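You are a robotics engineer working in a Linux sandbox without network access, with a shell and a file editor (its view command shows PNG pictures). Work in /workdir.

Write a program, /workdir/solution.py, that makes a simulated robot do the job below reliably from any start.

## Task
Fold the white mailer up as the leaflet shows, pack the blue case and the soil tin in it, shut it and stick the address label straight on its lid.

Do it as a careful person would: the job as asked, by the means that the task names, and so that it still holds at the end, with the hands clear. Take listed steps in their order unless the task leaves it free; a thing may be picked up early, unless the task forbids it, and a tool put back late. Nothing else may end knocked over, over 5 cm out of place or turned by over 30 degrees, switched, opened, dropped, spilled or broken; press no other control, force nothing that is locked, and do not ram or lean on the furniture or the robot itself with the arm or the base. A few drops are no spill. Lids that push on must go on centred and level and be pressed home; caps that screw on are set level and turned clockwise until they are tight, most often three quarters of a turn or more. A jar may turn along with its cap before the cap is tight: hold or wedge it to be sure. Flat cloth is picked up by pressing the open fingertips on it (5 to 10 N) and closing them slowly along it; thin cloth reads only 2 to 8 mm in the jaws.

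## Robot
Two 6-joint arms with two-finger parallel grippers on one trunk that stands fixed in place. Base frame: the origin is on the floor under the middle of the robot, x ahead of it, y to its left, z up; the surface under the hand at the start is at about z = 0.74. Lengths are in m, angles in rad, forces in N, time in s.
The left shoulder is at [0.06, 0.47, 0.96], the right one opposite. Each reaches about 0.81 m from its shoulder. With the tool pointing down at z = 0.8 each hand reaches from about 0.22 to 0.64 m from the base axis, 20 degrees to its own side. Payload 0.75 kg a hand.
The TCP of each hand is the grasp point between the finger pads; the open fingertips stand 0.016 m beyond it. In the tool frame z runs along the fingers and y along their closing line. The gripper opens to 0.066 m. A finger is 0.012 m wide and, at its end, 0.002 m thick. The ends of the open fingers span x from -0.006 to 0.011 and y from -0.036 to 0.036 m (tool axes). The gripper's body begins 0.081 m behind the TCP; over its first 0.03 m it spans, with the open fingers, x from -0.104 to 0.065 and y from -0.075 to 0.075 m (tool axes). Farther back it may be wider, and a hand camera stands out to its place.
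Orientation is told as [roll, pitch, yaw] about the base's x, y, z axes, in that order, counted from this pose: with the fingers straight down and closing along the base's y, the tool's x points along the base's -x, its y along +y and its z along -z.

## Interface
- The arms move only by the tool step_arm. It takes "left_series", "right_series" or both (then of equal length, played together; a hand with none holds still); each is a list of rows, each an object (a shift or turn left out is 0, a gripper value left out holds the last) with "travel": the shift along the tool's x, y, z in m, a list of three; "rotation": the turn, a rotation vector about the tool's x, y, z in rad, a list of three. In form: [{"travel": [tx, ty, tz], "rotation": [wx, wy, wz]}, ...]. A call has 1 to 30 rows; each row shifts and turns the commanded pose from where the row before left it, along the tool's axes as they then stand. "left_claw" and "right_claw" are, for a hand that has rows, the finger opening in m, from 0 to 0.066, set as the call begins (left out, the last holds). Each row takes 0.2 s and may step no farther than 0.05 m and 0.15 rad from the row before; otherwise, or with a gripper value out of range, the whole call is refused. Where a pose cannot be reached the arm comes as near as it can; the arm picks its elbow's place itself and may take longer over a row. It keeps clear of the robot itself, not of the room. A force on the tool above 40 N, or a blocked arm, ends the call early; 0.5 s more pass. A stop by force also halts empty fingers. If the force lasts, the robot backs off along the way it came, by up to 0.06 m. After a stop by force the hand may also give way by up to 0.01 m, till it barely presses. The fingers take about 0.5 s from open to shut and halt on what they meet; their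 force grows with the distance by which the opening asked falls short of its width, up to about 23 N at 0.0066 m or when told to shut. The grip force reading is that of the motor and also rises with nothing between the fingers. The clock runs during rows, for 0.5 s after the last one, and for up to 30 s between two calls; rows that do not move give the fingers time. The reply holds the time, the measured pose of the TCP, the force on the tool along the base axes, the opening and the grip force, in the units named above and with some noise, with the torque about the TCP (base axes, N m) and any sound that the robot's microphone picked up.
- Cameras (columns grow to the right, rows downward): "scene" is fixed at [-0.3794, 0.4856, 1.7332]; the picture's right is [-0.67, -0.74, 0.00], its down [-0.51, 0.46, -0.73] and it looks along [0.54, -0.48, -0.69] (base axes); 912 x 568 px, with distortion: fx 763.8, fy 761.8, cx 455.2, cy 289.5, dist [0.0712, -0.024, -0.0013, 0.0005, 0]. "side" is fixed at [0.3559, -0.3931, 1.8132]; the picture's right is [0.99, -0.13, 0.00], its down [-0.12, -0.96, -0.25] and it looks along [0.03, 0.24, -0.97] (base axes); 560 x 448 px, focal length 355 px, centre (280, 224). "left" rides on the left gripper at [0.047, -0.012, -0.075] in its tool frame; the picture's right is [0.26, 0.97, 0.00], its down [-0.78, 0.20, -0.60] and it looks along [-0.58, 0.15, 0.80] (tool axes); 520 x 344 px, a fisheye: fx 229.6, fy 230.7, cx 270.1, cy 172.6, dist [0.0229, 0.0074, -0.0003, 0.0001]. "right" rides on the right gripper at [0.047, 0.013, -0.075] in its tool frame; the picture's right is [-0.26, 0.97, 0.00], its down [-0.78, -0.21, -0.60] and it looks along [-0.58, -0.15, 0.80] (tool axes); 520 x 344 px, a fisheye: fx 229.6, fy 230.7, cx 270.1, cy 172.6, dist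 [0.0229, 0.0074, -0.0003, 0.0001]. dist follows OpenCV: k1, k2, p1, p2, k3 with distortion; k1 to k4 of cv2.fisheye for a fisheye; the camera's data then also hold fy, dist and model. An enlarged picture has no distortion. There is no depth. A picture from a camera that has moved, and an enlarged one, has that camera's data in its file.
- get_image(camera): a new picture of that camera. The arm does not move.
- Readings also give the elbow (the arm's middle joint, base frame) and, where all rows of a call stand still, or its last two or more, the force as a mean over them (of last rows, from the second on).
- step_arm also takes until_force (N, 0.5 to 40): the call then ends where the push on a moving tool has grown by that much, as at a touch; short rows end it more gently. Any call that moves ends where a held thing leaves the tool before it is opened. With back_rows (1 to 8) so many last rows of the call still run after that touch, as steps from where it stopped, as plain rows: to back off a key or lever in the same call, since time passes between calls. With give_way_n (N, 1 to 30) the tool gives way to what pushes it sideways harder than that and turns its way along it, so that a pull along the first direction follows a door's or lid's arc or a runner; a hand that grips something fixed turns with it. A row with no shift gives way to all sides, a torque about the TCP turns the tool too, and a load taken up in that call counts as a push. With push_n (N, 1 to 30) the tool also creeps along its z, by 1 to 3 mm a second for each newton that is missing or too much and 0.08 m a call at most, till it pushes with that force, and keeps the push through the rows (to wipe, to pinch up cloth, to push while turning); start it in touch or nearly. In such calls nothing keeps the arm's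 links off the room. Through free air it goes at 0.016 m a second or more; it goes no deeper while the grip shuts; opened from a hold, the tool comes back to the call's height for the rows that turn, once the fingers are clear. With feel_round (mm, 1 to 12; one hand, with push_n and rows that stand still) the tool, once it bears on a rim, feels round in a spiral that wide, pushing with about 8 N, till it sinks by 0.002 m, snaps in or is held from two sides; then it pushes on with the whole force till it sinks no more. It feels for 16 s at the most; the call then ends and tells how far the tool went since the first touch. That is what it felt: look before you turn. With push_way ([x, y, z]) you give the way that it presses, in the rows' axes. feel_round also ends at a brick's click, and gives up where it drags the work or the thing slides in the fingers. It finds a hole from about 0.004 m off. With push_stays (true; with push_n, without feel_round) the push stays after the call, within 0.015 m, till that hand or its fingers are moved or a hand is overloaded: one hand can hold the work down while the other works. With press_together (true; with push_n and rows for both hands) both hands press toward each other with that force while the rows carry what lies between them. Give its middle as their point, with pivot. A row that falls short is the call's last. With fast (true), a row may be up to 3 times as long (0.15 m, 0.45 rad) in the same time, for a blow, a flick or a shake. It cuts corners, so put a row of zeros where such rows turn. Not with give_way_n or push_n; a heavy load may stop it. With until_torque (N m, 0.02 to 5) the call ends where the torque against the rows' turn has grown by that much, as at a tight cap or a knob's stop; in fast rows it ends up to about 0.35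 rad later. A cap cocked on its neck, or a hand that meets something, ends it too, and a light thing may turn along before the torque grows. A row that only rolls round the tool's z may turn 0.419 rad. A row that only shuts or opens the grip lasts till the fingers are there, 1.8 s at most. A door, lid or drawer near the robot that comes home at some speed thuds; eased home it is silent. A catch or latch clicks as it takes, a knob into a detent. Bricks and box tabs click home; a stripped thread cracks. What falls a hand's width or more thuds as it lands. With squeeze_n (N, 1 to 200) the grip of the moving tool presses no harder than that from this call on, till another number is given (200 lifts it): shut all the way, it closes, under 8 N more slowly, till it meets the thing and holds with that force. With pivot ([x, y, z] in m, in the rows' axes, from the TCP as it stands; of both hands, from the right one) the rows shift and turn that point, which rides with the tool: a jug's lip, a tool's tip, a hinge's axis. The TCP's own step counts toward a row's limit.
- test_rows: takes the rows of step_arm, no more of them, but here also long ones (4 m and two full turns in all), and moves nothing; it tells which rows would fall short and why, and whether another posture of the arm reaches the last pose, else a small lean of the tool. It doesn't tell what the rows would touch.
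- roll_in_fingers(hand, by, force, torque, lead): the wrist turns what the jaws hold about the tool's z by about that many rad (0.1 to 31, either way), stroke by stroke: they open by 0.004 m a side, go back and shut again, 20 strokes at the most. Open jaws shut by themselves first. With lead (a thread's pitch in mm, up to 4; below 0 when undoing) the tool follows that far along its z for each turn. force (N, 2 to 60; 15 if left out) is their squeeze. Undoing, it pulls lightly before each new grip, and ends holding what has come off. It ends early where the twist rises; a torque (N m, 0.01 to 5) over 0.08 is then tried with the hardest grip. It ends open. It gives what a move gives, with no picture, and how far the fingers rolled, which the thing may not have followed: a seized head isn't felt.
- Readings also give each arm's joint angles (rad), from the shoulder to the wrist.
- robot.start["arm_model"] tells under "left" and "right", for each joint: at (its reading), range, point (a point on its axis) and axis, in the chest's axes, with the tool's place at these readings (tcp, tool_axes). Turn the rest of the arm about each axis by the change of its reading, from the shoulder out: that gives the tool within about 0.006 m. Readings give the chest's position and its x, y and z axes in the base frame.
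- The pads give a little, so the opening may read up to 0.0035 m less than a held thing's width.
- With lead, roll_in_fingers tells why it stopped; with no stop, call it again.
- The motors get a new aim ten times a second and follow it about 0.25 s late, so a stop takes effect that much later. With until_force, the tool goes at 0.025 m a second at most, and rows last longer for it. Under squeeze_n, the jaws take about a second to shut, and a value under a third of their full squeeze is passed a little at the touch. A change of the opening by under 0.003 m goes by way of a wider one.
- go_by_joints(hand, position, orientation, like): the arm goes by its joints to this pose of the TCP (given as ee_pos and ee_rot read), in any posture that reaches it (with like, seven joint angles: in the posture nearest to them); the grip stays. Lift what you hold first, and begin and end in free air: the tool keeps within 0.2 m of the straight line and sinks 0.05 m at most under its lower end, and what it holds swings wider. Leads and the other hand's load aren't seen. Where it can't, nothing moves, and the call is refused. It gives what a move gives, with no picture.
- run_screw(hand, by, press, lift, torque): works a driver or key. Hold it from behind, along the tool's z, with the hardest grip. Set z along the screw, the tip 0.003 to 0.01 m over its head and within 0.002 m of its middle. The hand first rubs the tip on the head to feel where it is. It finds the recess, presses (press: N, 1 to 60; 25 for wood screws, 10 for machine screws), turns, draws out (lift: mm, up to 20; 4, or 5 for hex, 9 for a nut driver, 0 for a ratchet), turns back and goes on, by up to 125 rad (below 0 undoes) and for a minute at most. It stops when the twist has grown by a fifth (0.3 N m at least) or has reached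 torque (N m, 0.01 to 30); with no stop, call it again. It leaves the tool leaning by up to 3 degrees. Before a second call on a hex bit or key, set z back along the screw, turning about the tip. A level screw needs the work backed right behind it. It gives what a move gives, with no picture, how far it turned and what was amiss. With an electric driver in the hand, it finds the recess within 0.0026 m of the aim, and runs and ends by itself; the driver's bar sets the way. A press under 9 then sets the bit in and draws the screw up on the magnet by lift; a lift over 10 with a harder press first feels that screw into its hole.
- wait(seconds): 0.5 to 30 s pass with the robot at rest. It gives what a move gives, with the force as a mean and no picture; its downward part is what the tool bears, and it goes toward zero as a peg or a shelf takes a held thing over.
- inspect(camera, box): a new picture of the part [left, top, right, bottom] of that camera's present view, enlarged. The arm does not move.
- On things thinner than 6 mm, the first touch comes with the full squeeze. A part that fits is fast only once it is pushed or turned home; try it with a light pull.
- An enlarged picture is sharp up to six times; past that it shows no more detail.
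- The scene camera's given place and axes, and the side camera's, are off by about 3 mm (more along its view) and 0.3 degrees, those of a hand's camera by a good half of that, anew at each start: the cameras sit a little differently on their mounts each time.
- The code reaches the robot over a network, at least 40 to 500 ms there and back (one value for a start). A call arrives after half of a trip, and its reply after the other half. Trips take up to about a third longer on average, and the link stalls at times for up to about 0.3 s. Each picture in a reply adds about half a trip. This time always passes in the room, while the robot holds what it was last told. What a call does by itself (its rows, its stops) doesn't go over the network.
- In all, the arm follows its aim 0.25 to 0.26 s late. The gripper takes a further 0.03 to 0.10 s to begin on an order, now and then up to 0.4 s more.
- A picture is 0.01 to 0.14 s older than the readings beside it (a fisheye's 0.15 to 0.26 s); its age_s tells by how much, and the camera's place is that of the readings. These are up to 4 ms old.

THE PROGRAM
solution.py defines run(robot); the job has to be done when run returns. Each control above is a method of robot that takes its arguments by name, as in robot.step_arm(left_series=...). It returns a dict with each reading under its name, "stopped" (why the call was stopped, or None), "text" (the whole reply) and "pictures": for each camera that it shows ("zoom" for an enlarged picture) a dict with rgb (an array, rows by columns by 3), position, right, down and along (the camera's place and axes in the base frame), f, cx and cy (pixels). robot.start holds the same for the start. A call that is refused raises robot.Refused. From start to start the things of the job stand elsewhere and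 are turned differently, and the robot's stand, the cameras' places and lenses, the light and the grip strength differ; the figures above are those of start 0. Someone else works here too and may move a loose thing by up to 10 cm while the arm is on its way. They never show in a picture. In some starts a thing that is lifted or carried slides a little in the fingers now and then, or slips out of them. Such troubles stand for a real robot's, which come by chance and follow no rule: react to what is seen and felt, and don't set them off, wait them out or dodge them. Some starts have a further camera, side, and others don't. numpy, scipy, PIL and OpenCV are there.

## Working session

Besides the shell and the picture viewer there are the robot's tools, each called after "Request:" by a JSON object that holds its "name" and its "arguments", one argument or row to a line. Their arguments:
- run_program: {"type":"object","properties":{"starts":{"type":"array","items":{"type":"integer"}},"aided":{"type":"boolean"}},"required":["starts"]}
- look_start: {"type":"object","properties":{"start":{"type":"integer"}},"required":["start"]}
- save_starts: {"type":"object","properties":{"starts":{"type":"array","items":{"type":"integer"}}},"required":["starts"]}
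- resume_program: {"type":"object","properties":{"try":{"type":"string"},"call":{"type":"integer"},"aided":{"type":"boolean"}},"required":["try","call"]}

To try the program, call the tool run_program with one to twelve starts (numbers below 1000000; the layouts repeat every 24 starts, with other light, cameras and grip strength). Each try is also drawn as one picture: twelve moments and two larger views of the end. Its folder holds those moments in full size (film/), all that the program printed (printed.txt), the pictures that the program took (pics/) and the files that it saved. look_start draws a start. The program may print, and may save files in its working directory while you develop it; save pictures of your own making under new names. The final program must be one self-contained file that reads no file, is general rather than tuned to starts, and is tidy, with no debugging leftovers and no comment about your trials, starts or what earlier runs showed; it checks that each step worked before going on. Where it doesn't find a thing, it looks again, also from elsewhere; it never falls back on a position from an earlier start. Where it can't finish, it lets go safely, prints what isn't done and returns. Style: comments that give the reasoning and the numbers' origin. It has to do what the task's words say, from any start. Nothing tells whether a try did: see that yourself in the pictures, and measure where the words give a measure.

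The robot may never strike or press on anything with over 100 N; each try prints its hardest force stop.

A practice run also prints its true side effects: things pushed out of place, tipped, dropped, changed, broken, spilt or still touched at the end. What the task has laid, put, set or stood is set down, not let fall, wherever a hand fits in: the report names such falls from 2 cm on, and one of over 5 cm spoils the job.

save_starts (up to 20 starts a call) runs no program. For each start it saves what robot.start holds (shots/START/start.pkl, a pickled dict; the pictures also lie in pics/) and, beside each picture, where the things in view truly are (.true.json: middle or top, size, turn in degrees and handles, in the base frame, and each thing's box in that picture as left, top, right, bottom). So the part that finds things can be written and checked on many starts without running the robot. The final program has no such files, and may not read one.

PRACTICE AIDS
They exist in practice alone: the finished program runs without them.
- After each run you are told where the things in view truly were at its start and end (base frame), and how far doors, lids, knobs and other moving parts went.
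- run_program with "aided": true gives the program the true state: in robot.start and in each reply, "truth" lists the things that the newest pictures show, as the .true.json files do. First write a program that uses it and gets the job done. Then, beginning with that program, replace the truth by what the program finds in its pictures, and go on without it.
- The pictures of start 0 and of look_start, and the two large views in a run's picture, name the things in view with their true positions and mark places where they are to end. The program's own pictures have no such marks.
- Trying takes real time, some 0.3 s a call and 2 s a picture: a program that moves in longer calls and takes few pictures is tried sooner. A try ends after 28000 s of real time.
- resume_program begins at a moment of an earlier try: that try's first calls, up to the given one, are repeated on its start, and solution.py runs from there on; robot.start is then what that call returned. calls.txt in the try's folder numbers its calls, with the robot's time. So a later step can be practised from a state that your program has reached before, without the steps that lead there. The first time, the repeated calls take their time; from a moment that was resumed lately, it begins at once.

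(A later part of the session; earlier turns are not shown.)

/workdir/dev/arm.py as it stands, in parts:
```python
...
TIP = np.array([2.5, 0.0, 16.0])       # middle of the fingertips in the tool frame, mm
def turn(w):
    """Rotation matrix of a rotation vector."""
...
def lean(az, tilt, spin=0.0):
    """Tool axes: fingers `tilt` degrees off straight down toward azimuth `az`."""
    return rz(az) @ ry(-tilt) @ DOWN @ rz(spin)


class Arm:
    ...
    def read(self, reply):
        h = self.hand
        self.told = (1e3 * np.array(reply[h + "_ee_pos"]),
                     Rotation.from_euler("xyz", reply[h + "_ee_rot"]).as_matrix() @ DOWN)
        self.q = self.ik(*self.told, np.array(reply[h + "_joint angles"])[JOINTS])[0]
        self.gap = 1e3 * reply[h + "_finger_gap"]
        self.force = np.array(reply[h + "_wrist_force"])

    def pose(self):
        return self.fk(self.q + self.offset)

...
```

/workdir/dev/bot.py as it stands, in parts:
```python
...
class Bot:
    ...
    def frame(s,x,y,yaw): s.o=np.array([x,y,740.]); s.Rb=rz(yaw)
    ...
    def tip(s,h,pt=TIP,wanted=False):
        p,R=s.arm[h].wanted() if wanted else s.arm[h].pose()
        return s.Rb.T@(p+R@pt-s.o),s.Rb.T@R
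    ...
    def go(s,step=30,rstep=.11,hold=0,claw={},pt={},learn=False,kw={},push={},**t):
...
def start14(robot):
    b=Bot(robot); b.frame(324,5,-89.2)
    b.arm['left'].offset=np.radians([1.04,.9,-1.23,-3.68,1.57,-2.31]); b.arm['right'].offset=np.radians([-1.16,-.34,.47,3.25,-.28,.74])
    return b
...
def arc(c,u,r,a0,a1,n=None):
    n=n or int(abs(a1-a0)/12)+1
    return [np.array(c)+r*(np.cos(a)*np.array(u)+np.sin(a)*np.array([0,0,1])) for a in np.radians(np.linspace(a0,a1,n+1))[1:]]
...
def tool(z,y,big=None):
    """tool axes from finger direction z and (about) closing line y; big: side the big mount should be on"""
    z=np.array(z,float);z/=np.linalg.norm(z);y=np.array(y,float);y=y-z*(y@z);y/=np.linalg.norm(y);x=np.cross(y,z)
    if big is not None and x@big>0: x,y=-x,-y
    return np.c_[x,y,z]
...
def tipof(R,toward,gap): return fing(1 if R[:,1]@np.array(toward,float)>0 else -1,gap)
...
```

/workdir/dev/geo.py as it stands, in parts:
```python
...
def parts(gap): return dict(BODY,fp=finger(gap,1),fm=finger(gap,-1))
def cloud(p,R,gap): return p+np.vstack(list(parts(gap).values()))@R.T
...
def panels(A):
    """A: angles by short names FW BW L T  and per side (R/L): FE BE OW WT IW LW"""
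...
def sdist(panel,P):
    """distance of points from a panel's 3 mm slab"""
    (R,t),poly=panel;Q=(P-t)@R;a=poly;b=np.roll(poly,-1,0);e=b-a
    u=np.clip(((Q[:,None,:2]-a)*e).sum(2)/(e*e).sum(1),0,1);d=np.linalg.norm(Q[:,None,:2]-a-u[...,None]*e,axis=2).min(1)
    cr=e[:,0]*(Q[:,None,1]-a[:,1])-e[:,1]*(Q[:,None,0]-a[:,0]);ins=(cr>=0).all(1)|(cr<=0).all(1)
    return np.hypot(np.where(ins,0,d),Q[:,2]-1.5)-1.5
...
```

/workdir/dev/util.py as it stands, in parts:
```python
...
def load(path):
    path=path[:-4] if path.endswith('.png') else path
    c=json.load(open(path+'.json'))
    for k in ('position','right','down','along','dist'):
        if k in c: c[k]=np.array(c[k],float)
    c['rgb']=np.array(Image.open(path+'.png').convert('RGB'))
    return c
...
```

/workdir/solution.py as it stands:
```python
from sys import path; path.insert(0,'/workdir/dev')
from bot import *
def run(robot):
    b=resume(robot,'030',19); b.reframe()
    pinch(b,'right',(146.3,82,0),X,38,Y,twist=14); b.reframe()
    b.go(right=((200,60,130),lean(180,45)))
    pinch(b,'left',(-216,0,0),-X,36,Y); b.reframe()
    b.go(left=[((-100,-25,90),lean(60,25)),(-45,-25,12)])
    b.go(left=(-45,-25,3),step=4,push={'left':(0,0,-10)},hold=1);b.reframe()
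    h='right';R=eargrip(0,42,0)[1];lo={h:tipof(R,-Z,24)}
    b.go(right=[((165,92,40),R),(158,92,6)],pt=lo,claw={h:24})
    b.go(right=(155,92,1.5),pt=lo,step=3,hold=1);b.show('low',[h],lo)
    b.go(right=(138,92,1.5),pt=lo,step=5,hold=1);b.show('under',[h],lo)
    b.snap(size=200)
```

View /tmp/m.png

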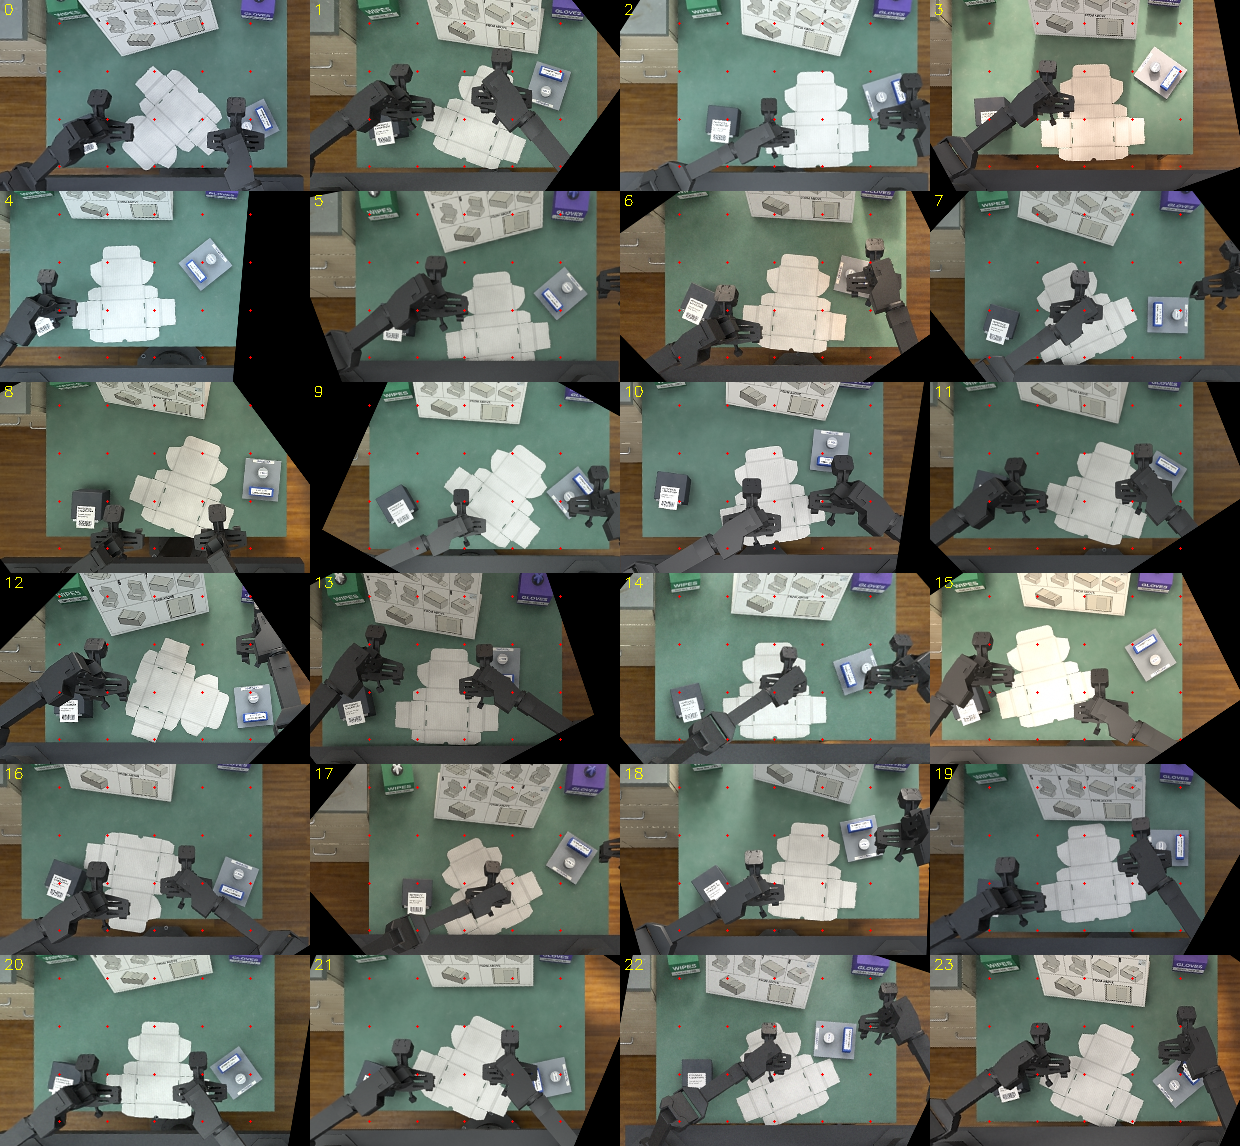

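```bash
cd /workdir
grep -l "arc(" runs/0*/solution.py; cat runs/020_start14/solution.py; head -c 1500 runs/020_start14/printed.txt
```

```text
runs/010_start14/solution.py
runs/017_start14/solution.py
runs/018_start14/solution.py
runs/019_start14/solution.py
runs/020_start14/solution.py
runs/021_start14/solution.py
runs/022_start14/solution.py
from sys import path; path.insert(0,'/workdir/dev')
from bot import *
def run(robot):
    b=resume(robot,'018','s1'); R=['right']
    RR=lean(180,10,90)
    sg=1 if RR[2,1]<0 else -1
    lo=fing(sg,66); pt={'right':lo}; hi={'right':fing(-sg,66)}
    c=(91,85,1.5);u=(1,0,0)
    b.go(right=[((155,85,12),RR),(152,85,2)],claw={'right':66},pt=pt,step=8,push={'right':(0,0,0)})
    b.go(right=(147,85,1.3),pt=pt,step=2,push={'right':(-4,0,-1)},hold=1)
    b.go(right=arc(c,u,56,0,22),pt=pt,step=8,push={'right':(-4,0,0)}); b.show('22',R,pt)
    R2=lean(180,55,90)
    b.go(right=((139,85,17),R2),pt=pt,push={'right':(-3,0,0)}); b.show('tilted',R,pt)
    b.go(right=((125,85,14),R2),pt=pt,push={'right':(0,0,0)}); b.show('in',R,pt)
    b.go(right=[((115,85,35),lean(180,30,90))]+[(p,RR) for p in arc(c,u,45,70,150)],pt=pt,step=12); b.show('150',R,pt)
    b.go(right=arc(c,u,45,150,50),pt=pt,step=12); b.show('back',R,pt)
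    b.go(right=[(140,85,75),(70,85,75),(70,85,45)]+arc(c,u,45,100,45),pt=pt,step=15); b.show('to 45',R,pt)
    b.go(right=arc(c,u,45,45,100),pt=pt,step=15); b.show('back',R,pt)
    b.go(right=arc(c,u,45,100,10)+[(136,85,3)],pt=pt,step=15); b.show('flat',R,pt)
    b.go(right=arc(c,u,45,10,100),pt=pt,step=15); b.show('back',R,pt)
    b.go(right=arc(c,u,45,100,10)+[(136,85,3)],pt=pt,step=15); b.show('flat',R,pt); time.sleep(15)
    b.go(right=arc(c,u,45,10,100),pt=pt,step=15); b.show('back',R,pt)
8 t13.8 22 | r [144.5  81.8  16.3] e[ 1.6 -3.2 -6.2] F[ 4.2 -0.7 -2. ] g66.0 || box[0. 0. 2.] yaw-89 tilt0 RBE=16.0
9 t16.1 tilted | r [132.7  84.9  20.7] e[-6.3 -0.1  3.7] F[-0.4  0.1  1.7] g66.0 || box[0. 1. 2.] yaw-89 tilt0 RBE=2.2
10 t17.0 in | r [125.4  87.6  13.9] e[ 0.4  2.6 -0.1] F[ 1.5 -0.9  1.3] g66.0 || box[0. 1. 2.] yaw-89 tilt0 RBE=2.2
11 t20.5 150 | r [54.9 86.5 23.1] e[ 2.8  1.5 -0.9] F[ 3.4 -3.7  1.1] g66.0 || box[1. 1. 2.] yaw-89 tilt0 RBE=2.2
12 t22.9 back | r [120.6  86.5  29.9] e[ 0.7  1.5 -6.1] F[-4.1  3.1 -0.7] g66.0 || box[1. 1. 2.] yaw-89 tilt0 RBE=2.2
13 t26.9 to 45 | r [122.6  86.1  27. ] e[-0.2  1.1 -6.3] F[-3.1  3.1 -1.1] g66.0 || box[1. 1. 2.] yaw-89 tilt0 RBE=2.2
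14 t28.5 back | r [85.  85.4 45. ] e[ 1.8  0.4 -0.8] F[ 2.9 -2.7  0.4] g66.0 || box[1. 1. 2.] yaw-89 tilt0 RBE=2.2
15 t31.0 flat | r [134.4  86.4   4. ] e[-1.6  1.4  1. ] F[-0.4  0.3  2.9] g66.0 || box[1. 1. 2.] yaw-89 tilt0
16 t33.4 back | r [84.8 85.4 45.5] e[ 1.6  0.4 -0.3] F[ 3.1 -2.8  0.8] g66.0 || box[1. 1. 2.] yaw-89 tilt0 RBE=1.7
17 t35.8 flat | r [134.4  85.2   4.2] e[-1.6  0.2  1.2] F[-0.  -0.1  3.7] g66.0 || box[1. 1. 2.] yaw-89 tilt0
18 t53.3 back | r [84.4 85.2 44.8] e[ 1.3  0.2 -1. ] F[ 2.9 -1.8  0.7] g66.0 || box[1. 1. 2.] yaw-89 tilt0 RBE=1.8
```

```bash
cd /workdir; cat runs/019_start14/solution.py; head -c 1200 runs/019_start14/printed.txt; cat runs/021_start14/solution.py;  head -c 1200 runs/021_start14/printed.txt
```

```text
from sys import path; path.insert(0,'/workdir/dev')
from bot import *
def run(robot):
    b=resume(robot,'018','s1'); R=['right']
    RR=lean(180,10,90)
    lo=fing(1 if RR[2,1]<0 else -1,66); pt={'right':lo}
    c=(91,85,1.5);u=(1,0,0)
    for k in range(2):
        b.go(right=[((155,85,12),RR),(152,85,2)],claw={'right':66},pt=pt,step=8,push={'right':(0,0,0)})
        b.go(right=(147,85,1.3),pt=pt,step=2,push={'right':(-4,0,-1)},hold=1)
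        b.go(right=arc(c,u,56,0,25),pt=pt,step=8,push={'right':(-4,0,0)}); b.show('25',R,pt)
        if k==0: b.go(right=(155,85,20),pt=pt,push={'right':(0,0,0)}); b.show('off',R,pt)
    b.go(right=arc(c,u,52,25,45),pt=pt,step=8,push={'right':(-4,0,-1)})
    b.go(right=arc(c,u,45,45,90),pt=pt,step=12,push={'right':(0,0,0)}); b.show('90',R,pt)
    b.go(right=arc(c,u,45,90,20),pt=pt,step=12); b.show('back',R,pt)
    b.go(right=arc(c,u,45,20,90),pt=pt,step=12); b.show('90',R,pt)
    b.go(right=arc(c,u,45,90,20),pt=pt,step=12); b.show('back',R,pt)
    b.go(right=arc(c,u,45,20,90),pt=pt,step=12); time.sleep(20)
    b.go(right=arc(c,u,45,90,20),pt=pt,step=12); b.show('back after 20s',R,pt)
    time.sleep(20)
    b.go(right=arc(c,u,45,20,21),pt=pt,step=12); b.show('20s later',R,pt)
    b.go(right=arc(c,u,45,20,170),pt=pt,step=12); b.show('170',R,pt)
    b.go(right=arc(c,u,45,170,70),pt=pt,step=12); b.show('back',R,pt)
    b.go(right=arc(c,u,45,70,170),pt=pt,step=12)
    b.go(right=(46,85,5),pt=pt,push={'right':(0,0,-10)},hold=3); b.show('press',R,pt)
    b.go(right=arc(c,u,45,170,70),pt=pt,step=12,push={'right':(0,0,0)}); b.show('back',R,pt)
    b.go(right=arc(c,u,45,70,170),pt=pt,step=12)
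    b.go(right=[(46,85,8),(75,85,8)],pt=pt,push={'right':(0,0,-10)},hold=3); b.show('press',R,pt); time.sleep(10)
    b.go(right=[(46,85,12)]+arc(c,u,45,170,70),pt=pt,step=12,push={'right':(0,0,0)}); b.show('back',R,pt)
    b.snap(at=(60,85,10),size=100)
8 t14.2 25 | r [143.3  82.1  19.7] e[ 1.6 -2.9 -5.4] F[ 4.5 -0.4 -1.6] g66.0 || box[0. 0. 2.] yaw-89 tilt0 RBE=20.1
9 t15.1 off | r [157.7  87.7  14.3] e[ 2.7  2.7 -5.7] F[-2.5  2.6 -1.3] g66.0 || box[0. 0. 2.] yaw-89 tilt0 RBE=3.7
12 t19.6 25 | r [141.7  84.5  21.1] e[-0.1 -0.5 -4. ] F[ 2.8  0.8 -0.7] g66.0 || box[0. 0. 2.] yaw-89 tilt0 RBE=24.5
14 t22.4 90 | r [95.3 87.5 45.6] e[ 4.3  2.5 -0.9] F[ 3.8 -3.5  0.6] g66.0 || box[0. 0. 2.] yaw-89 tilt0 RBE=87.3
15 t24.3 back | r [132.3  85.8  16.9] e[-1.   0.8  0.1] F[-0.6  0.6  1.9] g66.0 || box[ 1. -0.  2.] yaw-89 tilt0 RBE=42.0
16 t26.1 90 | r [95.4 86.1 45.3] e[ 4.4  1.1 -1.2] F[ 4.1 -2.9  0.4] g66.0 || box[ 1. -0.  2.] yaw-89 tilt0 RBE=86.3
17 t27.9 back | r [132.8  84.8  15.3] e[-0.5 -0.2 -1.6] F[-1.6  1.   1.2] g66.0 || box[ 1. -0.  2.] yaw-89 tilt0 RBE=43.7
19 t51.6 back after 20s | r [132.7  86.8  15.5] e[-0.6  1.8 -1.4] F[ 0.6 -1.   0.5] g66.0 || box[ 1. -0.  2.] yaw-89 tilt0 RBE=52.8
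20 t72.4 20s later | r [135.9  84.9  13.1] e[ 2.9 -0.1 -4.6] F[-1.5  2.1 -1.4] g66.0 || box[ 1. -0.  2.] yaw-89 tilt0 RBE=52.8
21 t75.7 170 | r [49.  88.   9.6] e[2.3 3.  0.3] F[ 5.6 -3.5  3.5] g66.0 || box[1. 1. 2.] yaw-89 tilt0 RBE=172.0
22 tfrom sys import path; path.insert(0,'/workdir/dev')
from bot import *
def run(robot):
    b=resume(robot,'018','s1'); R=['right']
    c=(91,85,1.5);u=(1,0,0)
    R0=lean(180,-1.5,90)
    sg=1 if lean(180,10,90)[2,1]<0 else -1
    lo={'right':fing(sg,66)}; hi={'right':fing(-sg,66)}
    b.go(right=[((84,82,25),R0),(84,82,8)],claw={'right':66},pt=hi,step=8,push={'right':(0,0,0)})
    b.go(right=(84,82,3.8),pt=hi,step=2,push={'right':(0,0,-8)},hold=1); b.show('down',R,hi); b.show('down',R,lo)
    lo={'right':fing(sg,58)}; hi={'right':fing(-sg,58)}
    b.go(right=(85,82,3.8),pt=hi,step=1,claw={'right':54},hold=3); b.show('shut',R,hi); b.show('shut',R,lo)
    for a in(15,30,42):
        b.go(right=((85,82,3.8),ry(-a)@R0),pt=hi,rstep=.08); b.show(str(a),R,hi)
    b.snap(at=(110,85,10),size=100)
    b.go(right=(85,82,10),pt=hi,claw={'right':66},push={'right':(0,0,0)},hold=2); b.show('open',R,hi)
    RR=lean(180,10,90);lo={'right':fing(sg,66)}; hi={'right':fing(-sg,66)}; pt=lo
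    b.go(right=[((155,85,30),RR),(152,85,3)],pt=lo); b.show('down',R,lo)
    b.go(right=arc(c,u,50,0,45),pt=pt,step=8); b.show('45',R,lo)
    b.go(right=arc(c,u,45,45,150),pt=pt,step=12); b.show('150',R,pt)
    b.go(right=arc(c,u,45,150,50),pt=pt,step=12); b.show('back',R,pt)
    b.go(right=[(140,85,75),(70,85,75),(70,85,45)]+arc(c,u,45,100,45),pt=pt,step=15); b.show('to 45',R,pt)
    b.go(right=arc(c,u,45,45,100),pt=pt,step=15); b.show('back',R,pt)
    b.go(right=arc(c,u,45,100,10)+[(136,85,3)],pt=pt,step=15); b.show('flat',R,pt)
    b.go(right=arc(c,u,45,10,100),pt=pt,step=15); b.show('back',R,pt)
    b.go(right=arc(c,u,45,100,10)+[(136,85,3)],pt=pt,step=15); b.show('flat',R,pt); time.sleep(15)
    b.go(right=arc(c,u,45,10,100),pt=pt,step=15); b.show('back',R,pt)
7 t13.0 down | r [85.2 80.3  3.7] e[ 1.2 -1.7 -0.1] F[ 8.3 -7.2 17.2] g64.7 || box[0. 0. 2.] yaw-89 tilt0
7 t13.0 down | r [153.2  80.2   5.4] e[ 1.2 -1.8 -0.1] F[ 8.3 -7.2 17.2] g64.7 || box[0. 0. 2.] yaw-89 tilt0
8 t15.2 shut | r [84.5 80.5  3.6] e[-0.5 -1.5 -0.2] F[ 3.8 -2.8 13.2] g53.6 || box[0. 0. 2.] yaw-89 tilt0
8 t15.2 shut | r [144.5  80.7   5.6] e[-0.5 -1.3  0.2] F[ 3.8 -2.8 13.2] g53.6 || box[0. 0. 2.] yaw-89 tilt0
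9 t16.6 15 | r [84.  80.6  3.2] e[-1.  -1.4 -0.6] F[ 4.2 -1.9 12.2] g53.0 || box[0. 0. 2.] yaw-89 tilt0
10 t18.1 30 | r [83.5 81.7  2.7] e[-1.5 -0.3 -1.1] F[ 2.2 -0.1 10.8] g53.0 || box[0. 0. 2.] yaw-89 tilt0
MISS right 48 [100.1  84.5  34.2]
MISS right 166 [98.  84.5 35.2]
MISS right 167 [95.7 84.5 36.1]
   >> right hand out of reach, approached as far as the arm can: row 1 (row 1: joint 2 at its end (1 is at the shoulder); short by 0.013 m and 0.017 rad)
11 t19.0 short | l [-149.7   18.5    4.4] e[ 0.4 -1.5  0.6] F[-5.3 -7.3 21.5] g60.1 | r [98.3 85.9 54.5] e[   1.4   -5.7 -123.5] F[ 5.4 -4.   1.8] g53.8 || box[0. 0. 2.] yaw-89 tilt0
```

```bash
cd /workdir; cat > dev/fold.py <<'E'
from bot import *
SG={'right':1,'left':-1}; OTHER={'right':'left','left':'right'}
class Dry(Bot):
    """no robot: prints clearances of every move"""
    def __init__(s,x,y,yaw):
        class R: start=pickle.load(open('/workdir/shots/14/start.pkl','rb'))
        Bot.__init__(s,R); s.frame(x,y,yaw); s.A={}; s.dry=True; s.acc=None
    def save(s,n): pass
    def reframe(s,*a): pass
    def check(s,Q,claw): pass
    def snap(s,*a,**k): pass
    def play(s,Q,claw={},learn=False,kw={}):
        if s.acc is None: s.acc=dict(hh=99,el=180,w5=180,w6=0,x=999,hit={})
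        c=s.acc
        for h,g in claw.items(): s.arm[h].claw=s.arm[h].gap=g
        for i in range(len(next(iter(Q.values())))):
            C={}
            for h,a in s.arm.items():
                if h in Q: a.q=Q[h][i].copy(); a.goal=a.q.copy()
                p,R=s.tip(h,np.zeros(3)); C[h]=geo.cloud(p,R,a.claw)
                if h in Q:
                    d=np.degrees(a.q); c['el']=min(c['el'],d[2]);c['w5']=min(c['w5'],abs(d[4]));c['w6']=max(c['w6'],abs(d[5]),abs(d[3]))
                    c['x']=min(c['x'],geo.cloud(*a.pose(),a.claw)[:,0].min())
                pn=geo.panels(s.A)
                for k,P in geo.parts(a.claw).items():
                    P=p+P@R.T
                    if k[0]=='f': P=P[((P-p)@R)[:,2]<4]
                    else: c['hit'][h[0]+' low']=min(c['hit'].get(h[0]+' low',999),P[:,2].min())
                    if P[:,2].min()>240: continue
                    for n,x in pn.items():
                        if n in getattr(s,'skip',()): continue
                        d=geo.sdist(x,P).min()
                        if d<5: kk=f'{h[0]} {k}-{n}'; c['hit'][kk]=min(c['hit'].get(kk,9),d)
            c['hh']=min(c['hh'],cKDTree(C['left']).query(C['right'],distance_upper_bound=99)[0].min())
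    def show(s,tag='',*a,**k):
        if s.acc: c=s.acc; print(tag,' '.join(f'{k}={v:.0f}' for k,v in c.items() if k!='hit'),'|',', '.join(f'{k} {v:.0f}' for k,v in c['hit'].items() if 'low' not in k or v<45))
        s.acc=None
def corner(R,toward,gap):
    """lower corner of the fingertip that lies toward a direction"""
    p=tipof(R,toward,gap); p[0]=2.5-6*np.clip(R[2,0]/.1,-1,1); return p
def FLAP(n):
    s=1 if n[0]=='R' else -1
    if n=='TF': return np.array([40,231.5,1.5]),Y,53.
    x,y,L={'FE':(90,-82,56.3),'BE':(90,82,56.3),'IW':(158,0,58.),'LW':(82.5,188,50.)}[n[1:]]
    return np.array([s*x,y,1.5]),s*X,L
ZT={'right':3.7,'left':2.8}
def upright(out,big,tilt=0,twist=0,toward=None):
    """closing line along out; tilt>0: body leans outward; twist: body leans along the hinge toward `toward`"""
    ax=np.cross(out,Z); w=np.cross(Z,toward)*np.radians(twist) if twist else np.zeros(3)
    return turn(-ax*np.radians(tilt))@turn(w)@tool(-Z,out,big)
def lift(b,h,n,big,toward,tw0=0,tw1=0,angle=36):
    c,out,L=FLAP(n); gap=min(66,L+9.7); t0=np.degrees(2.85/(gap+2)); H=[h]
    R0=upright(out,big,t0,tw0,toward); hi={h:corner(R0,-out,gap)}; p=c+out*(L-gap+3.5); p[2]=ZT[h]
    b.go(**{h:[(p+65*Z,R0),p+25*Z]},claw={h:gap},pt=hi,push={h:(0,0,0)})
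    b.go(**{h:p+4*Z},pt=hi,step=12)
    b.go(**{h:p},pt=hi,step=2,push={h:(0,0,-11)},hold=1)
    hi={h:corner(R0,-out,gap-9)}
    b.go(**{h:p},pt=hi,step=2,claw={h:gap-13},hold=2)
    b.go(**{h:(p,upright(out,big,t0-angle,tw1,toward))},pt=hi,rstep=.1); b.show('up '+n,H,hi)
    p,R=b.tip(h,TIP,True)
    b.go(**{h:p+3*Z},push={h:(0,0,0)},claw={h:min(66,b.arm[h].gap+8)},hold=1)
    b.go(**{h:[p+3*Z-25*R[:,2]+10*Z,(p+55*Z,R0)]},step=15)
    if hasattr(b,'dry'): b.A[n]=12
def hold(b,h,p,az,tilt,gap=50,flip=0,F=10,up=70):
    R=lean(az,tilt,flip); k={h:corner(R,R[:,1],gap)*[1,0,1]}; p=np.array([*p,ZT[h]])
    b.go(**{h:[(p+up*Z,R),p+8*Z]},claw={h:gap},pt=k,push={h:(0,0,0)})
    b.go(**{h:p},pt=k,step=4,push={h:(0,0,-F)},hold=1)
def unhold(b,h,to=None,up=70):
    p=b.tip(h,TIP,True)[0]
    b.go(**{h:[p+10*Z,p+up*Z]+([to] if to else [])},push={h:(0,0,0)})
def fold(b,h,n,big,toward,tw=0,to=172,dwell=0,t1=20,rest=88):
    c,out,L=FLAP(n); H=[h]; gap=50; r=L-9
    Rr=lambda t:upright(out,big,t,tw,toward); R=Rr(10); lo={h:corner(R,out,gap)}; e=c+out*(L+7); e[2]=ZT[h]-2
    b.skip=(n,)
    b.go(**{h:[(e+65*Z,R),e+8*Z]},claw={h:gap},pt=lo,push={h:(0,0,0)})
    b.go(**{h:e+Z*.5},pt=lo,step=4,hold=1)
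    b.go(**{h:[c+out*(L-3)+Z*.5]+arc(c,out,L-4,4,45)},pt=lo,step=8)
    P=arc(c,out,r,45,to)
    b.go(**{h:[(p,Rr(10+(t1-10)*(i+1)/len(P))) for i,p in enumerate(P)]},pt=lo,step=12,hold=dwell*5); b.show('fold '+n,H,lo)
    P=arc(c,out,r+6,to,70)
    b.go(**{h:P+[P[-1]+25*Z+10*out]},pt=lo,step=20)
    if hasattr(b,'dry'): b.A[n]=rest
    b.skip=()
E
cat > /tmp/q.py <<'E'
import sys; sys.path.insert(0,'/workdir/dev')
from fold import *
b=Dry(315,-15,-90)
b.go(left=((-150,0,150),lean(40,20)),right=((150,0,150),lean(140,20)));b.show('init')
lift(b,'right','TF',-X,X,25,25)
lift(b,'right','RLW',Y,-Y,10,28)
lift(b,'right','RBE',Y,-Y,0,10)
b.go(right=((170,60,130),upright(X,Y,20)))
lift(b,'left','LLW',Y,-Y,10,28)
lift(b,'left','LBE',Y,-Y,0,10)
hold(b,'left',(-45,150),50,30);b.show('hold')
fold(b,'right','TF',-X,X,30)
fold(b,'right','RLW',Y,-Y,10)
b.show('end')
E
python /tmp/q.py
```

```text
init hh=99 el=70 w5=37 w6=49 x=218 | 
MISS right 29 [ 39.1 258.4  85.4]
```

```bash
cd /workdir; cat > /tmp/q.py <<'E'
import sys; sys.path.insert(0,'/workdir/dev')
from fold import *
b=Dry(315,-15,-90);a=b.arm['right']
print(a.point.round(),a.tcp.round(),np.degrees(a.at))
for r in(560,580,590,600,610,620,630):
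  o=[]
  for z in(760,800,850):
    q,m=a.ik(np.array([60+r*.7071,-470+r*.7071,z]),DOWN,a.q);o.append((round(m),np.degrees(q[1:3]).round()))
  print(r,o)
for (x,y,yaw) in((315,-15,-90),(300,-15,-90),(300,-40,-90),(310,-15,-100),(310,0,-105),(320,-15,-110)):
  b.frame(x,y,yaw)
  for tw in(15,25,35):
    R=upright(Y,-X,10,tw,X);k=corner(R,Y,50);p=np.array([45,291,2])-R@k
    q,m=a.ik(b.o+b.Rb@p,b.Rb@R,a.q);print((x,y,yaw),tw,round(m),np.degrees(q).round())
E
python /tmp/q.py
```

```text
[[  60. -470.  912.]
 [  60. -470.  960.]
 [ 115. -425. 1258.]
 [ 270. -299. 1267.]
 [ 347. -235. 1272.]
 [ 345. -237. 1167.]] [ 344. -238. 1072.] [39.3  2.2 85.1  0.  93.9 39. ]
560 [(0, array([57., 56.])), (0, array([53., 55.])), (0, array([49., 52.]))]
580 [(0, array([62., 45.])), (0, array([59., 44.])), (0, array([56., 40.]))]
590 [(0, array([66., 37.])), (0, array([63., 36.])), (0, array([60., 31.]))]
600 [(17, array([69., 27.])), (0, array([68., 25.])), (36, array([69.,  9.]))]
610 [(145, array([69.,  3.])), (108, array([69.,  3.])), (19, array([69.,  3.]))]
620 [(153, array([69.,  3.])), (21, array([69.,  3.])), (39, array([69.,  3.]))]
630 [(78, array([69.,  5.])), (68, array([69.,  3.])), (49, array([69.,  3.]))]
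(315, -15, -90) 15 126 [ 33.  61.  27.  17.  81. -58.]
(315, -15, -90) 25 123 [ 30.  69.   6.  25.  86. -58.]
(315, -15, -90) 35 189 [ 28.  69.   3.  35.  88. -57.]
(300, -15, -90) 15 123 [ 34.  69.   3.  17.  93. -54.]
(300, -15, -90) 25 113 [ 31.  69.  10.  26.  84. -58.]
(300, -15, -90) 35 94 [ 29.  69.  14.  36.  78. -64.]
(300, -40, -90) 15 88 [ 32.  69.   3.  17.  94. -56.]
(300, -40, -90) 25 165 [ 29.  69.   3.  27.  96. -55.]
(300, -40, -90) 35 52 [ 27.  69.  28.  37.  73. -70.]
(310, -15, -100) 15 152 [ 30.  69.   3.  18.  99. -45.]
(310, -15, -100) 25 0 [ 28.  68.  36.  27.  70. -58.]
(310, -15, -100) 35 0 [ 25.  63.  51.  40.  59. -70.]
(310, 0, -105) 15 20 [ 30.  69.  28.  18.  78. -47.]
(310, 0, -105) 25 0 [ 28.  62.  49.  28.  62. -57.]
(310, 0, -105) 35 0 [ 26.  58.  61.  42.  52. -70.]
(320, -15, -110) 15 0 [ 27.  62.  47.  19.  68. -48.]
(320, -15, -110) 25 0 [ 25.  56.  61.  30.  55. -59.]
(320, -15, -110) 35 0 [ 23.  53.  71.  45.  47. -74.]
```

```bash
cd /workdir; cat >> dev/fold.py <<'E'
def drag(b,h,x,y,yaw,at=(0,0),F=6):
    R=rz(-(yaw-np.degrees(np.arctan2(b.Rb[1,0],b.Rb[0,0])))/2)@lean(90-45*SG[OTHER[h]],12); k={h:TIP}; p=np.array([*at,ZT[h]+1.5])
    b.go(**{h:[(p+70*Z,R),p+8*Z]},claw={h:66},push={h:(0,0,0)})
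    b.go(**{h:p},step=4,push={h:(0,0,-F)},hold=1)
    y0=np.degrees(np.arctan2(b.Rb[1,0],b.Rb[0,0])); Q=rz(yaw-y0); t=b.Rb.T@(np.array([x,y,740.])-b.o); d=Q@p+t-p
    b.go(**{h:(Q@p+t,Q@R)},step=8,rstep=.06,push={h:d/max(np.linalg.norm(d),5)*2.5-F*Z},hold=1)
    unhold(b,h)
    if hasattr(b,'dry'): b.frame(x,y,yaw)
    b.reframe()
E
cat > dev/seq.py <<'E'
from fold import *
def park(b,h,y=20): b.go(**{h:((SG[h]*190,y,130),upright(SG[h]*X,Y,20))},step=45)
def part1(b):
    park(b,'right'); drag(b,'left',312,0,-106); park(b,'left'); b.show('dragged')
    lift(b,'right','TF',-X,X,25,25); b.reframe()
    lift(b,'right','RLW',Y,-Y,5,20); b.reframe()
    lift(b,'right','RBE',Y,-Y,0,0); b.reframe(); park(b,'right',100)
    hold(b,'left',(-40,150),35,33);b.show('hold'); b.reframe()
    fold(b,'right','TF',-X,X,28,t1=10,dwell=1)
    fold(b,'right','RLW',Y,-Y,5,dwell=1)
    unhold(b,'left');hold(b,'left',(-50,88),35,30);b.show('hold'); b.reframe()
    fold(b,'right','RBE',Y,-Y,0,to=155)
    unhold(b,'left'); park(b,'right'); b.show('end')
def part2(b):
    drag(b,'left',315,-15,-82); b.show('dragged')
    lift(b,'left','LLW',Y,-Y,5,25); b.reframe()
    lift(b,'left','LBE',Y,-Y,0,5); b.reframe(); park(b,'left',100)
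    hold(b,'right',(15,140),115,33);b.show('hold'); b.reframe()
    fold(b,'left','LLW',Y,-Y,0,dwell=1)
    unhold(b,'right');hold(b,'right',(25,80),115,30);b.show('hold'); b.reframe()
    fold(b,'left','LBE',Y,-Y,0,to=155)
    unhold(b,'right'); park(b,'right'); b.show('end')
def part3(b):
    drag(b,'left',360,-15,-90); park(b,'left');b.show('dragged')
    for h,S in(('right','R'),('left','L')):
        s=SG[h];o=OTHER[h]
        lift(b,h,S+'FE',Y,-Y); b.reframe()
        lift(b,h,S+'IW',Y,-Y); b.reframe(); park(b,h)
        hold(b,o,(-s*25,-82),90-s*90,22,40);b.show('hold'); b.reframe()
        fold(b,h,S+'FE',Y,-Y,0,to=155)
        unhold(b,o);park(b,h);park(b,o)
if __name__=='__main__':
    b=Dry(324,5,-89);part1(b);part2(b);part3(b)
E
cd dev; python seq.py
```

```text
dragged hh=62 el=67 w5=42 w6=50 x=224 | 
up TF hh=99 el=60 w5=13 w6=59 x=299 | r low 39
up RLW hh=99 el=41 w5=14 w6=66 x=369 | r low 41
up RBE hh=99 el=34 w5=44 w6=71 x=290 | r low 44
hold hh=99 el=44 w5=29 w6=71 x=279 | l low 44
fold TF hh=3 el=52 w5=40 w6=62 x=294 | l low 44
fold RLW hh=1 el=63 w5=39 w6=61 x=378 | l low 44
hold hh=2 el=71 w5=23 w6=50 x=315 | l low 44
fold RBE hh=2 el=90 w5=33 w6=58 x=283 | 
end hh=1 el=88 w5=24 w6=55 x=202 | 
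dragged hh=67 el=76 w5=35 w6=31 x=225 | 
MISS left 7 [-90.8 189.3  31.1]
```

```bash
cd /workdir/dev; python - <<'E'
s=open('fold.py').read()
a=s.index('def fold(');e=s.index('def drag(')
s=s[:a]+'''def fold(b,h,n,big,toward,tw=0,to=172,dwell=0,t1=25,rest=88):
    c,out,L=FLAP(n); H=[h]; gap=50; r=L-9
    Rr=lambda t:upright(out,big,t,tw,toward); R=Rr(10); lo={h:corner(R,out,gap)}; e=c+out*(L+7); e[2]=ZT[h]-2
    b.skip=(n,)
    b.go(**{h:[(e+65*Z,R),e+8*Z]},claw={h:gap},pt=lo,push={h:(0,0,0)})
    b.go(**{h:e+Z*.5},pt=lo,step=4,hold=1)
    b.go(**{h:[c+out*(L-3)+Z*.5]+arc(c,out,L-4,4,45)+arc(c,out,r,45,80)},pt=lo,step=9)
    P=arc(c,out,r,80,to); lo={h:corner(R,out,26)}
    b.go(**{h:[P[0],P[0]]+[(p,Rr(10+(t1-10)*(i+1)/len(P))) for i,p in enumerate(P)]},pt=lo,step=12,hold=dwell*5,claw={h:26}); b.show('fold '+n,H,lo)
    P=arc(c,out,r+3,to,80)
    b.go(**{h:P+[P[-1]+25*Z+10*out]},pt=lo,step=20)
    if hasattr(b,'dry'): b.A[n]=rest
    b.skip=()
'''+s[e:]
s=s.replace("p,R=s.tip(h,np.zeros(3)); C[h]=geo.cloud(p,R,a.claw)\n","p,R=s.tip(h,np.zeros(3)); C[h]=geo.cloud(p,R,a.claw)\n                if h in Q and hasattr(s,'sweep'): s.sweep.append(C[h])\n")
s=s.replace("def hold(b,h,p,az,tilt,gap=50,flip=0,F=10,up=70):","def hold(b,h,p,az,tilt,flip=0,gap=40,F=10,up=70):")
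open('fold.py','w').write(s)
E
cat > opt.py <<'E'
from fold import *
def best(b,h,work,xs,ys,gap=40,top=4,states=None):
    b.sweep=[]; A0=dict(b.A); work(); T=cKDTree(np.vstack(b.sweep)); b.show('work'); del b.sweep
    pns=[geo.panels(A) for A in(states or [A0,b.A])]; a=b.arm[h]; out=[]; s=SG[h]
    parts=geo.parts(gap); P0=np.vstack(list(parts.values())); P0=P0[P0[:,2]<4]
    for x in xs:
     for y in ys:
      for az in range(-30,121,15):
       for tilt in(20,27,34,40):
        for flip in(0,180):
            R=lean(90+s*(90-az),tilt,flip);k=corner(R,R[:,1],gap)*[1,0,1];p=np.array([x,y,3])-R@k;P=p+P0@R.T
            low=P[P0[:,2]<-55,2].min()
            if low<36: continue
            hh=T.query(P,distance_upper_bound=40)[0].min()
            if hh<10: continue
            Q=P[P[:,2]<180]
            cd=min([geo.sdist(v,Q).min() for pn in pns for n,v in pn.items() if (v[0][0][2,2]<.999)]+[40])
            out.append((min(hh,40,cd*2+10)-tilt*.05,x,y,90+s*(90-az),tilt,flip,min(hh,99),cd,low,p,R))
    out.sort(key=lambda o:-o[0]); n=0
    for o in out:
        q,m=a.ik(b.o+b.Rb@o[-2],b.Rb@o[-1],a.q); d=np.degrees(q)
        if m<1 and d[2]>42 and abs(d[4])>18 and abs(d[5])<160:
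            print('   ',o[1:6],'hh %.0f card %.0f low %.0f'%o[6:9],d.round()); n+=1
            if n>=top: break
if __name__=='__main__':
    b=Dry(312,0,-106);b.go(left=((-250,-50,200),lean(0,20)))
    def w(): fold(b,'right','TF',-X,X,28,t1=15);fold(b,'right','RLW',Y,-Y,5)
    best(b,'left',w,(-55,-35),(140,155))
    best(b,'left',lambda:fold(b,'right','RBE',Y,-Y,0,to=155),(-60,-40),(88,))
    b.frame(315,-10,-78);b.go(right=((250,-50,200),lean(180,20)))
    best(b,'right',lambda:fold(b,'left','LLW',Y,-Y,0),(0,20,40),(135,150))
    best(b,'right',lambda:fold(b,'left','LBE',Y,-Y,0,to=155),(10,30,50),(85,))
    b.frame(360,-15,-90);b.go(left=((-250,-50,200),lean(0,20)),right=((250,-50,200),lean(180,20)))
    best(b,'left',lambda:fold(b,'right','RFE',Y,-Y,0,to=155),(-60,-40),(-88,))
    b.go(left=((-250,-50,200),lean(0,20)),right=((250,-50,200),lean(180,20)))
    best(b,'right',lambda:fold(b,'left','LFE',Y,-Y,0,to=155),(10,30,50),(-88,))
E
time python opt.py
```

```text
fold TF hh=99 el=52 w5=49 w6=88 x=257 | 
fold RLW hh=99 el=57 w5=31 w6=61 x=385 | 
work hh=99 el=82 w5=31 w6=41 x=386 | 
    (-55, 155, 0, 27, 180) hh 32 card 31 low 53 [ 40.  63.  47.  28.  61. 102.]
    (-55, 140, 0, 27, 180) hh 32 card 40 low 53 [ 40.  60.  55.  29.  57. 100.]
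    (-55, 140, 75, 27, 180) hh 29 card 40 low 53 [  52.   50.   74.  -18.   32. -146.]
    (-55, 155, 75, 27, 180) hh 26 card 40 low 53 [  51.   53.   69.  -16.   34. -149.]
fold RBE hh=99 el=93 w5=26 w6=60 x=283 | 
work hh=99 el=98 w5=26 w6=43 x=285 | 
    (-60, 88, -30, 27, 180) hh 99 card 40 low 53 [41. 59. 55. 29. 70. 74.]
    (-60, 88, -15, 27, 180) hh 99 card 40 low 53 [41. 54. 66. 32. 59. 84.]
    (-60, 88, 0, 27, 180) hh 99 card 40 low 53 [42. 50. 75. 34. 47. 95.]
    (-60, 88, 0, 20, 180) hh 37 card 40 low 62 [ 45.  50.  71.  23.  51. 105.]
fold LLW hh=99 el=64 w5=30 w6=85 x=246 | 
work hh=99 el=70 w5=41 w6=35 x=405 | 
    (20, 135, 105, 27, 180) hh 17 card 12 low 53 [  54.   52.   71.  -21.   35. -138.]
    (40, 135, 90, 34, 0) hh 15 card 4 low 43 [ 56.  51.  76. -42.  36.  75.]
    (40, 135, 90, 27, 180) hh 13 card 4 low 53 [  55.   52.   71.  -28.   40. -118.]
    (40, 135, 105, 20, 180) hh 12 card 3 low 62 [  51.   52.   68.  -12.   42. -148.]
fold LBE hh=99 el=88 w5=30 w6=56 x=298 | 
work hh=99 el=93 w5=30 w6=40 x=299 | 
    (30, 85, 180, 27, 180) hh 23 card 8 low 53 [ 44.  49.  77.  33.  44. 100.]
    (50, 85, 180, 20, 180) hh 27 card 4 low 62 [ 45.  48.  76.  23.  47. 108.]
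    (30, 85, 180, 20, 180) hh 11 card 15 low 62 [ 47.  50.  72.  22.  48. 111.]
    (30, 85, 195, 20, 180) hh 11 card 9 low 62 [46. 53. 66. 23. 57. 97.]
fold RFE hh=99 el=106 w5=24 w6=84 x=212 | 
work hh=99 el=110 w5=25 w6=38 x=214 | 
    (-60, -88, -30, 27, 180) hh 99 card 40 low 53 [ 53.  38. 101.  42.  38.  80.]
    (-60, -88, -15, 27, 180) hh 99 card 40 low 53 [ 55.  35. 106.  47.  29.  90.]
    (-60, -88, 60, 27, 180) hh 39 card 40 low 53 [ 71.  34. 109. -48.  24. -97.]
    (-60, -88, 0, 20, 180) hh 37 card 40 low 62 [ 59.  34. 105.  24.  25. 128.]
fold LFE hh=99 el=99 w5=26 w6=72 x=212 | 
work hh=99 el=103 w5=26 w6=34 x=214 | 
    (30, -88, 180, 27, 180) hh 23 card 6 low 53 [ 57.  33. 110.  48.  19. 104.]
    (50, -88, 180, 20, 180) hh 27 card 1 low 62 [ 58.  32. 110.  27.  24. 124.]
    (30, -88, 180, 20, 180) hh 11 card 14 low 62 [ 59.  34. 105.  24.  25. 128.]
    (30, -88, 195, 20, 180) hh 11 card 9 low 62 [ 57.  36. 102.  29.  32. 109.]
real	0m12.419s
user	0m12.473s
sys	0m0.080s
```

```bash
cd /workdir/dev; cat >> fold.py <<'E'
def curl(b,h,dwell=3):
    s=SG[h];out=s*X;n=h[0].upper()+'IW';b.skip=(n,);H=[h]
    R=upright(out,Y,10);lo={h:corner(R,out,50)};P=lambda *a:[np.array([s*x,0,z+ZT[h]-3.]) for x,z in a]
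    b.go(**{h:[(P((223,66))[0],R)]+P((223,9))},claw={h:50},pt=lo,push={h:(0,0,0)})
    b.go(**{h:P((223,1.5))},pt=lo,step=4,hold=1)
    b.go(**{h:P((213,2),(208,22),(196,50))},pt=lo,step=9);b.show('c1',H,lo)
    b.go(**{h:P((172,74),(139,90))},pt=lo,step=12);b.show('c2',H,lo)
    lo={h:corner(R,out,26)};p=P((139,90),(139,90),(115,87),(101,72))
    b.go(**{h:[(q,R) for q in p]},pt=lo,step=12,claw={h:26});b.show('c3',H,lo)
    b.go(**{h:P((102,50),(108,13))},pt=lo,step=12,hold=dwell*5);b.show('c4',H,lo)
    b.go(**{h:P((108,40),(125,75),(150,110))},pt=lo,step=20);b.show('c5',H,lo)
    b.skip=()
E
cat > seq.py <<'E'
from fold import *
def park(b,h,y=20): b.go(**{h:((SG[h]*200,y,140),upright(SG[h]*X,Y,20))},step=45)
def part1(b):
    park(b,'right'); drag(b,'left',312,0,-106); park(b,'left'); b.show('dragged')
    lift(b,'right','TF',-X,X,25,25); b.reframe()
    lift(b,'right','RLW',Y,-Y,5,20); b.reframe()
    lift(b,'right','RBE',Y,-Y,0,0); b.reframe(); park(b,'right',100)
    hold(b,'left',(-55,145),0,27,180); b.reframe()
    fold(b,'right','TF',-X,X,28,t1=15,dwell=1)
    fold(b,'right','RLW',Y,-Y,5,dwell=1)
    unhold(b,'left',up=15);hold(b,'left',(-55,88),0,27,180,up=15); b.reframe()
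    fold(b,'right','RBE',Y,-Y,0,to=155)
    unhold(b,'left'); park(b,'right'); b.show('end')
def part2(b):
    drag(b,'left',312,0,-76); b.show('dragged')
    lift(b,'left','LLW',Y,-Y,5,25); b.reframe()
    lift(b,'left','LBE',Y,-Y,0,5); b.reframe(); park(b,'left',100)
    hold(b,'right',(20,135),105,27,180); b.reframe()
    fold(b,'left','LLW',Y,-Y,0,dwell=1)
    unhold(b,'right');hold(b,'right',(27,85),180,27,180); b.reframe()
    fold(b,'left','LBE',Y,-Y,0,to=155)
    unhold(b,'right'); park(b,'right'); b.show('end')
def part3(b):
    drag(b,'left',350,-15,-90); park(b,'left');b.show('dragged')
    for h,S,x in(('right','R',-55),('left','L',27)):
        s=SG[h];o=OTHER[h]
        lift(b,h,S+'FE',Y,-Y); b.reframe()
        lift(b,h,S+'IW',Y,-Y); b.reframe(); park(b,h)
        hold(b,o,(x,-86),90-s*90,27,180); b.reframe()
        fold(b,h,S+'FE',Y,-Y,0,to=155);park(b,h)
        unhold(b,o,up=15);hold(b,o,(x if s>0 else 45,0),90-s*90,27,180,up=15); b.reframe()
        curl(b,h)
        unhold(b,o);park(b,h);park(b,o)
if __name__=='__main__':
    b=Dry(324,5,-89);part1(b);part2(b);part3(b)
E
python seq.py
```

```text
dragged hh=72 el=67 w5=42 w6=50 x=224 | 
up TF hh=99 el=60 w5=13 w6=59 x=299 | r low 39
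up RLW hh=99 el=41 w5=14 w6=66 x=369 | r low 41
up RBE hh=99 el=34 w5=44 w6=71 x=290 | r low 44
fold TF hh=50 el=44 w5=41 w6=105 x=276 | 
fold RLW hh=32 el=57 w5=31 w6=61 x=385 | 
fold RBE hh=36 el=53 w5=26 w6=101 x=283 | 
end hh=51 el=74 w5=26 w6=101 x=199 | 
dragged hh=77 el=70 w5=41 w6=96 x=223 | 
up LLW hh=99 el=46 w5=51 w6=67 x=246 | l low 37
up LBE hh=99 el=41 w5=44 w6=71 x=295 | l low 40
MISS right 4 [ 66.4  72.2 107.4]
```

```bash
cd /workdir/dev; sed -i "s/drag(b,'left',312,0,-76)/drag(b,'left',305,-12,-80)/" seq.py; python seq.py | tail -22
```

```text
dragged hh=72 el=67 w5=42 w6=50 x=224 | 
up TF hh=99 el=60 w5=13 w6=59 x=299 | r low 39
up RLW hh=99 el=41 w5=14 w6=66 x=369 | r low 41
up RBE hh=99 el=34 w5=44 w6=71 x=290 | r low 44
fold TF hh=50 el=44 w5=41 w6=105 x=276 | 
fold RLW hh=32 el=57 w5=31 w6=61 x=385 | 
fold RBE hh=36 el=53 w5=26 w6=101 x=283 | 
end hh=51 el=74 w5=26 w6=101 x=199 | 
dragged hh=78 el=70 w5=42 w6=96 x=218 | 
MISS left 1 [-88.5 188.2  32.1]
```

```bash
cd /workdir/dev; sed -i "s/lift(b,'left','LLW',Y,-Y,5,25)/lift(b,'left','LLW',Y,-Y,10,28,31)/; s/lift(b,'right','RLW',Y,-Y,5,20)/lift(b,'right','RLW',Y,-Y,10,28,31)/;s/lift(b,'left','LBE',Y,-Y,0,5)/lift(b,'left','LBE',Y,-Y,0,12)/;s/lift(b,'right','RBE',Y,-Y,0,0)/lift(b,'right','RBE',Y,-Y,0,12)/" seq.py; sed -i "s/'LW':(82.5,188,50.)/'LW':(82.5,183,50.)/" fold.py; python seq.py | tail -22; cd ..; cat > solution.py <<'E'
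from sys import path; path.insert(0,'/workdir/dev')
from seq import *
def run(robot):
    b=start14(robot)
    part1(b);b.snap(size=260);part2(b);b.snap(size=260);part3(b);b.snap(size=260)
E
```

```text
dragged hh=72 el=67 w5=42 w6=50 x=224 | 
up TF hh=99 el=60 w5=13 w6=59 x=299 | r low 39
up RLW hh=99 el=59 w5=14 w6=74 x=366 | r low 42
up RBE hh=99 el=57 w5=44 w6=75 x=289 | 
fold TF hh=50 el=52 w5=41 w6=105 x=276 | 
fold RLW hh=32 el=57 w5=31 w6=61 x=380 | 
fold RBE hh=36 el=53 w5=26 w6=101 x=283 | 
end hh=51 el=74 w5=26 w6=101 x=199 | 
dragged hh=78 el=70 w5=42 w6=96 x=218 | 
up LLW hh=99 el=52 w5=48 w6=69 x=238 | l low 42
up LBE hh=99 el=50 w5=46 w6=71 x=289 | l low 45
MISS right 26 [ 64.9  78.1 107.4]
```

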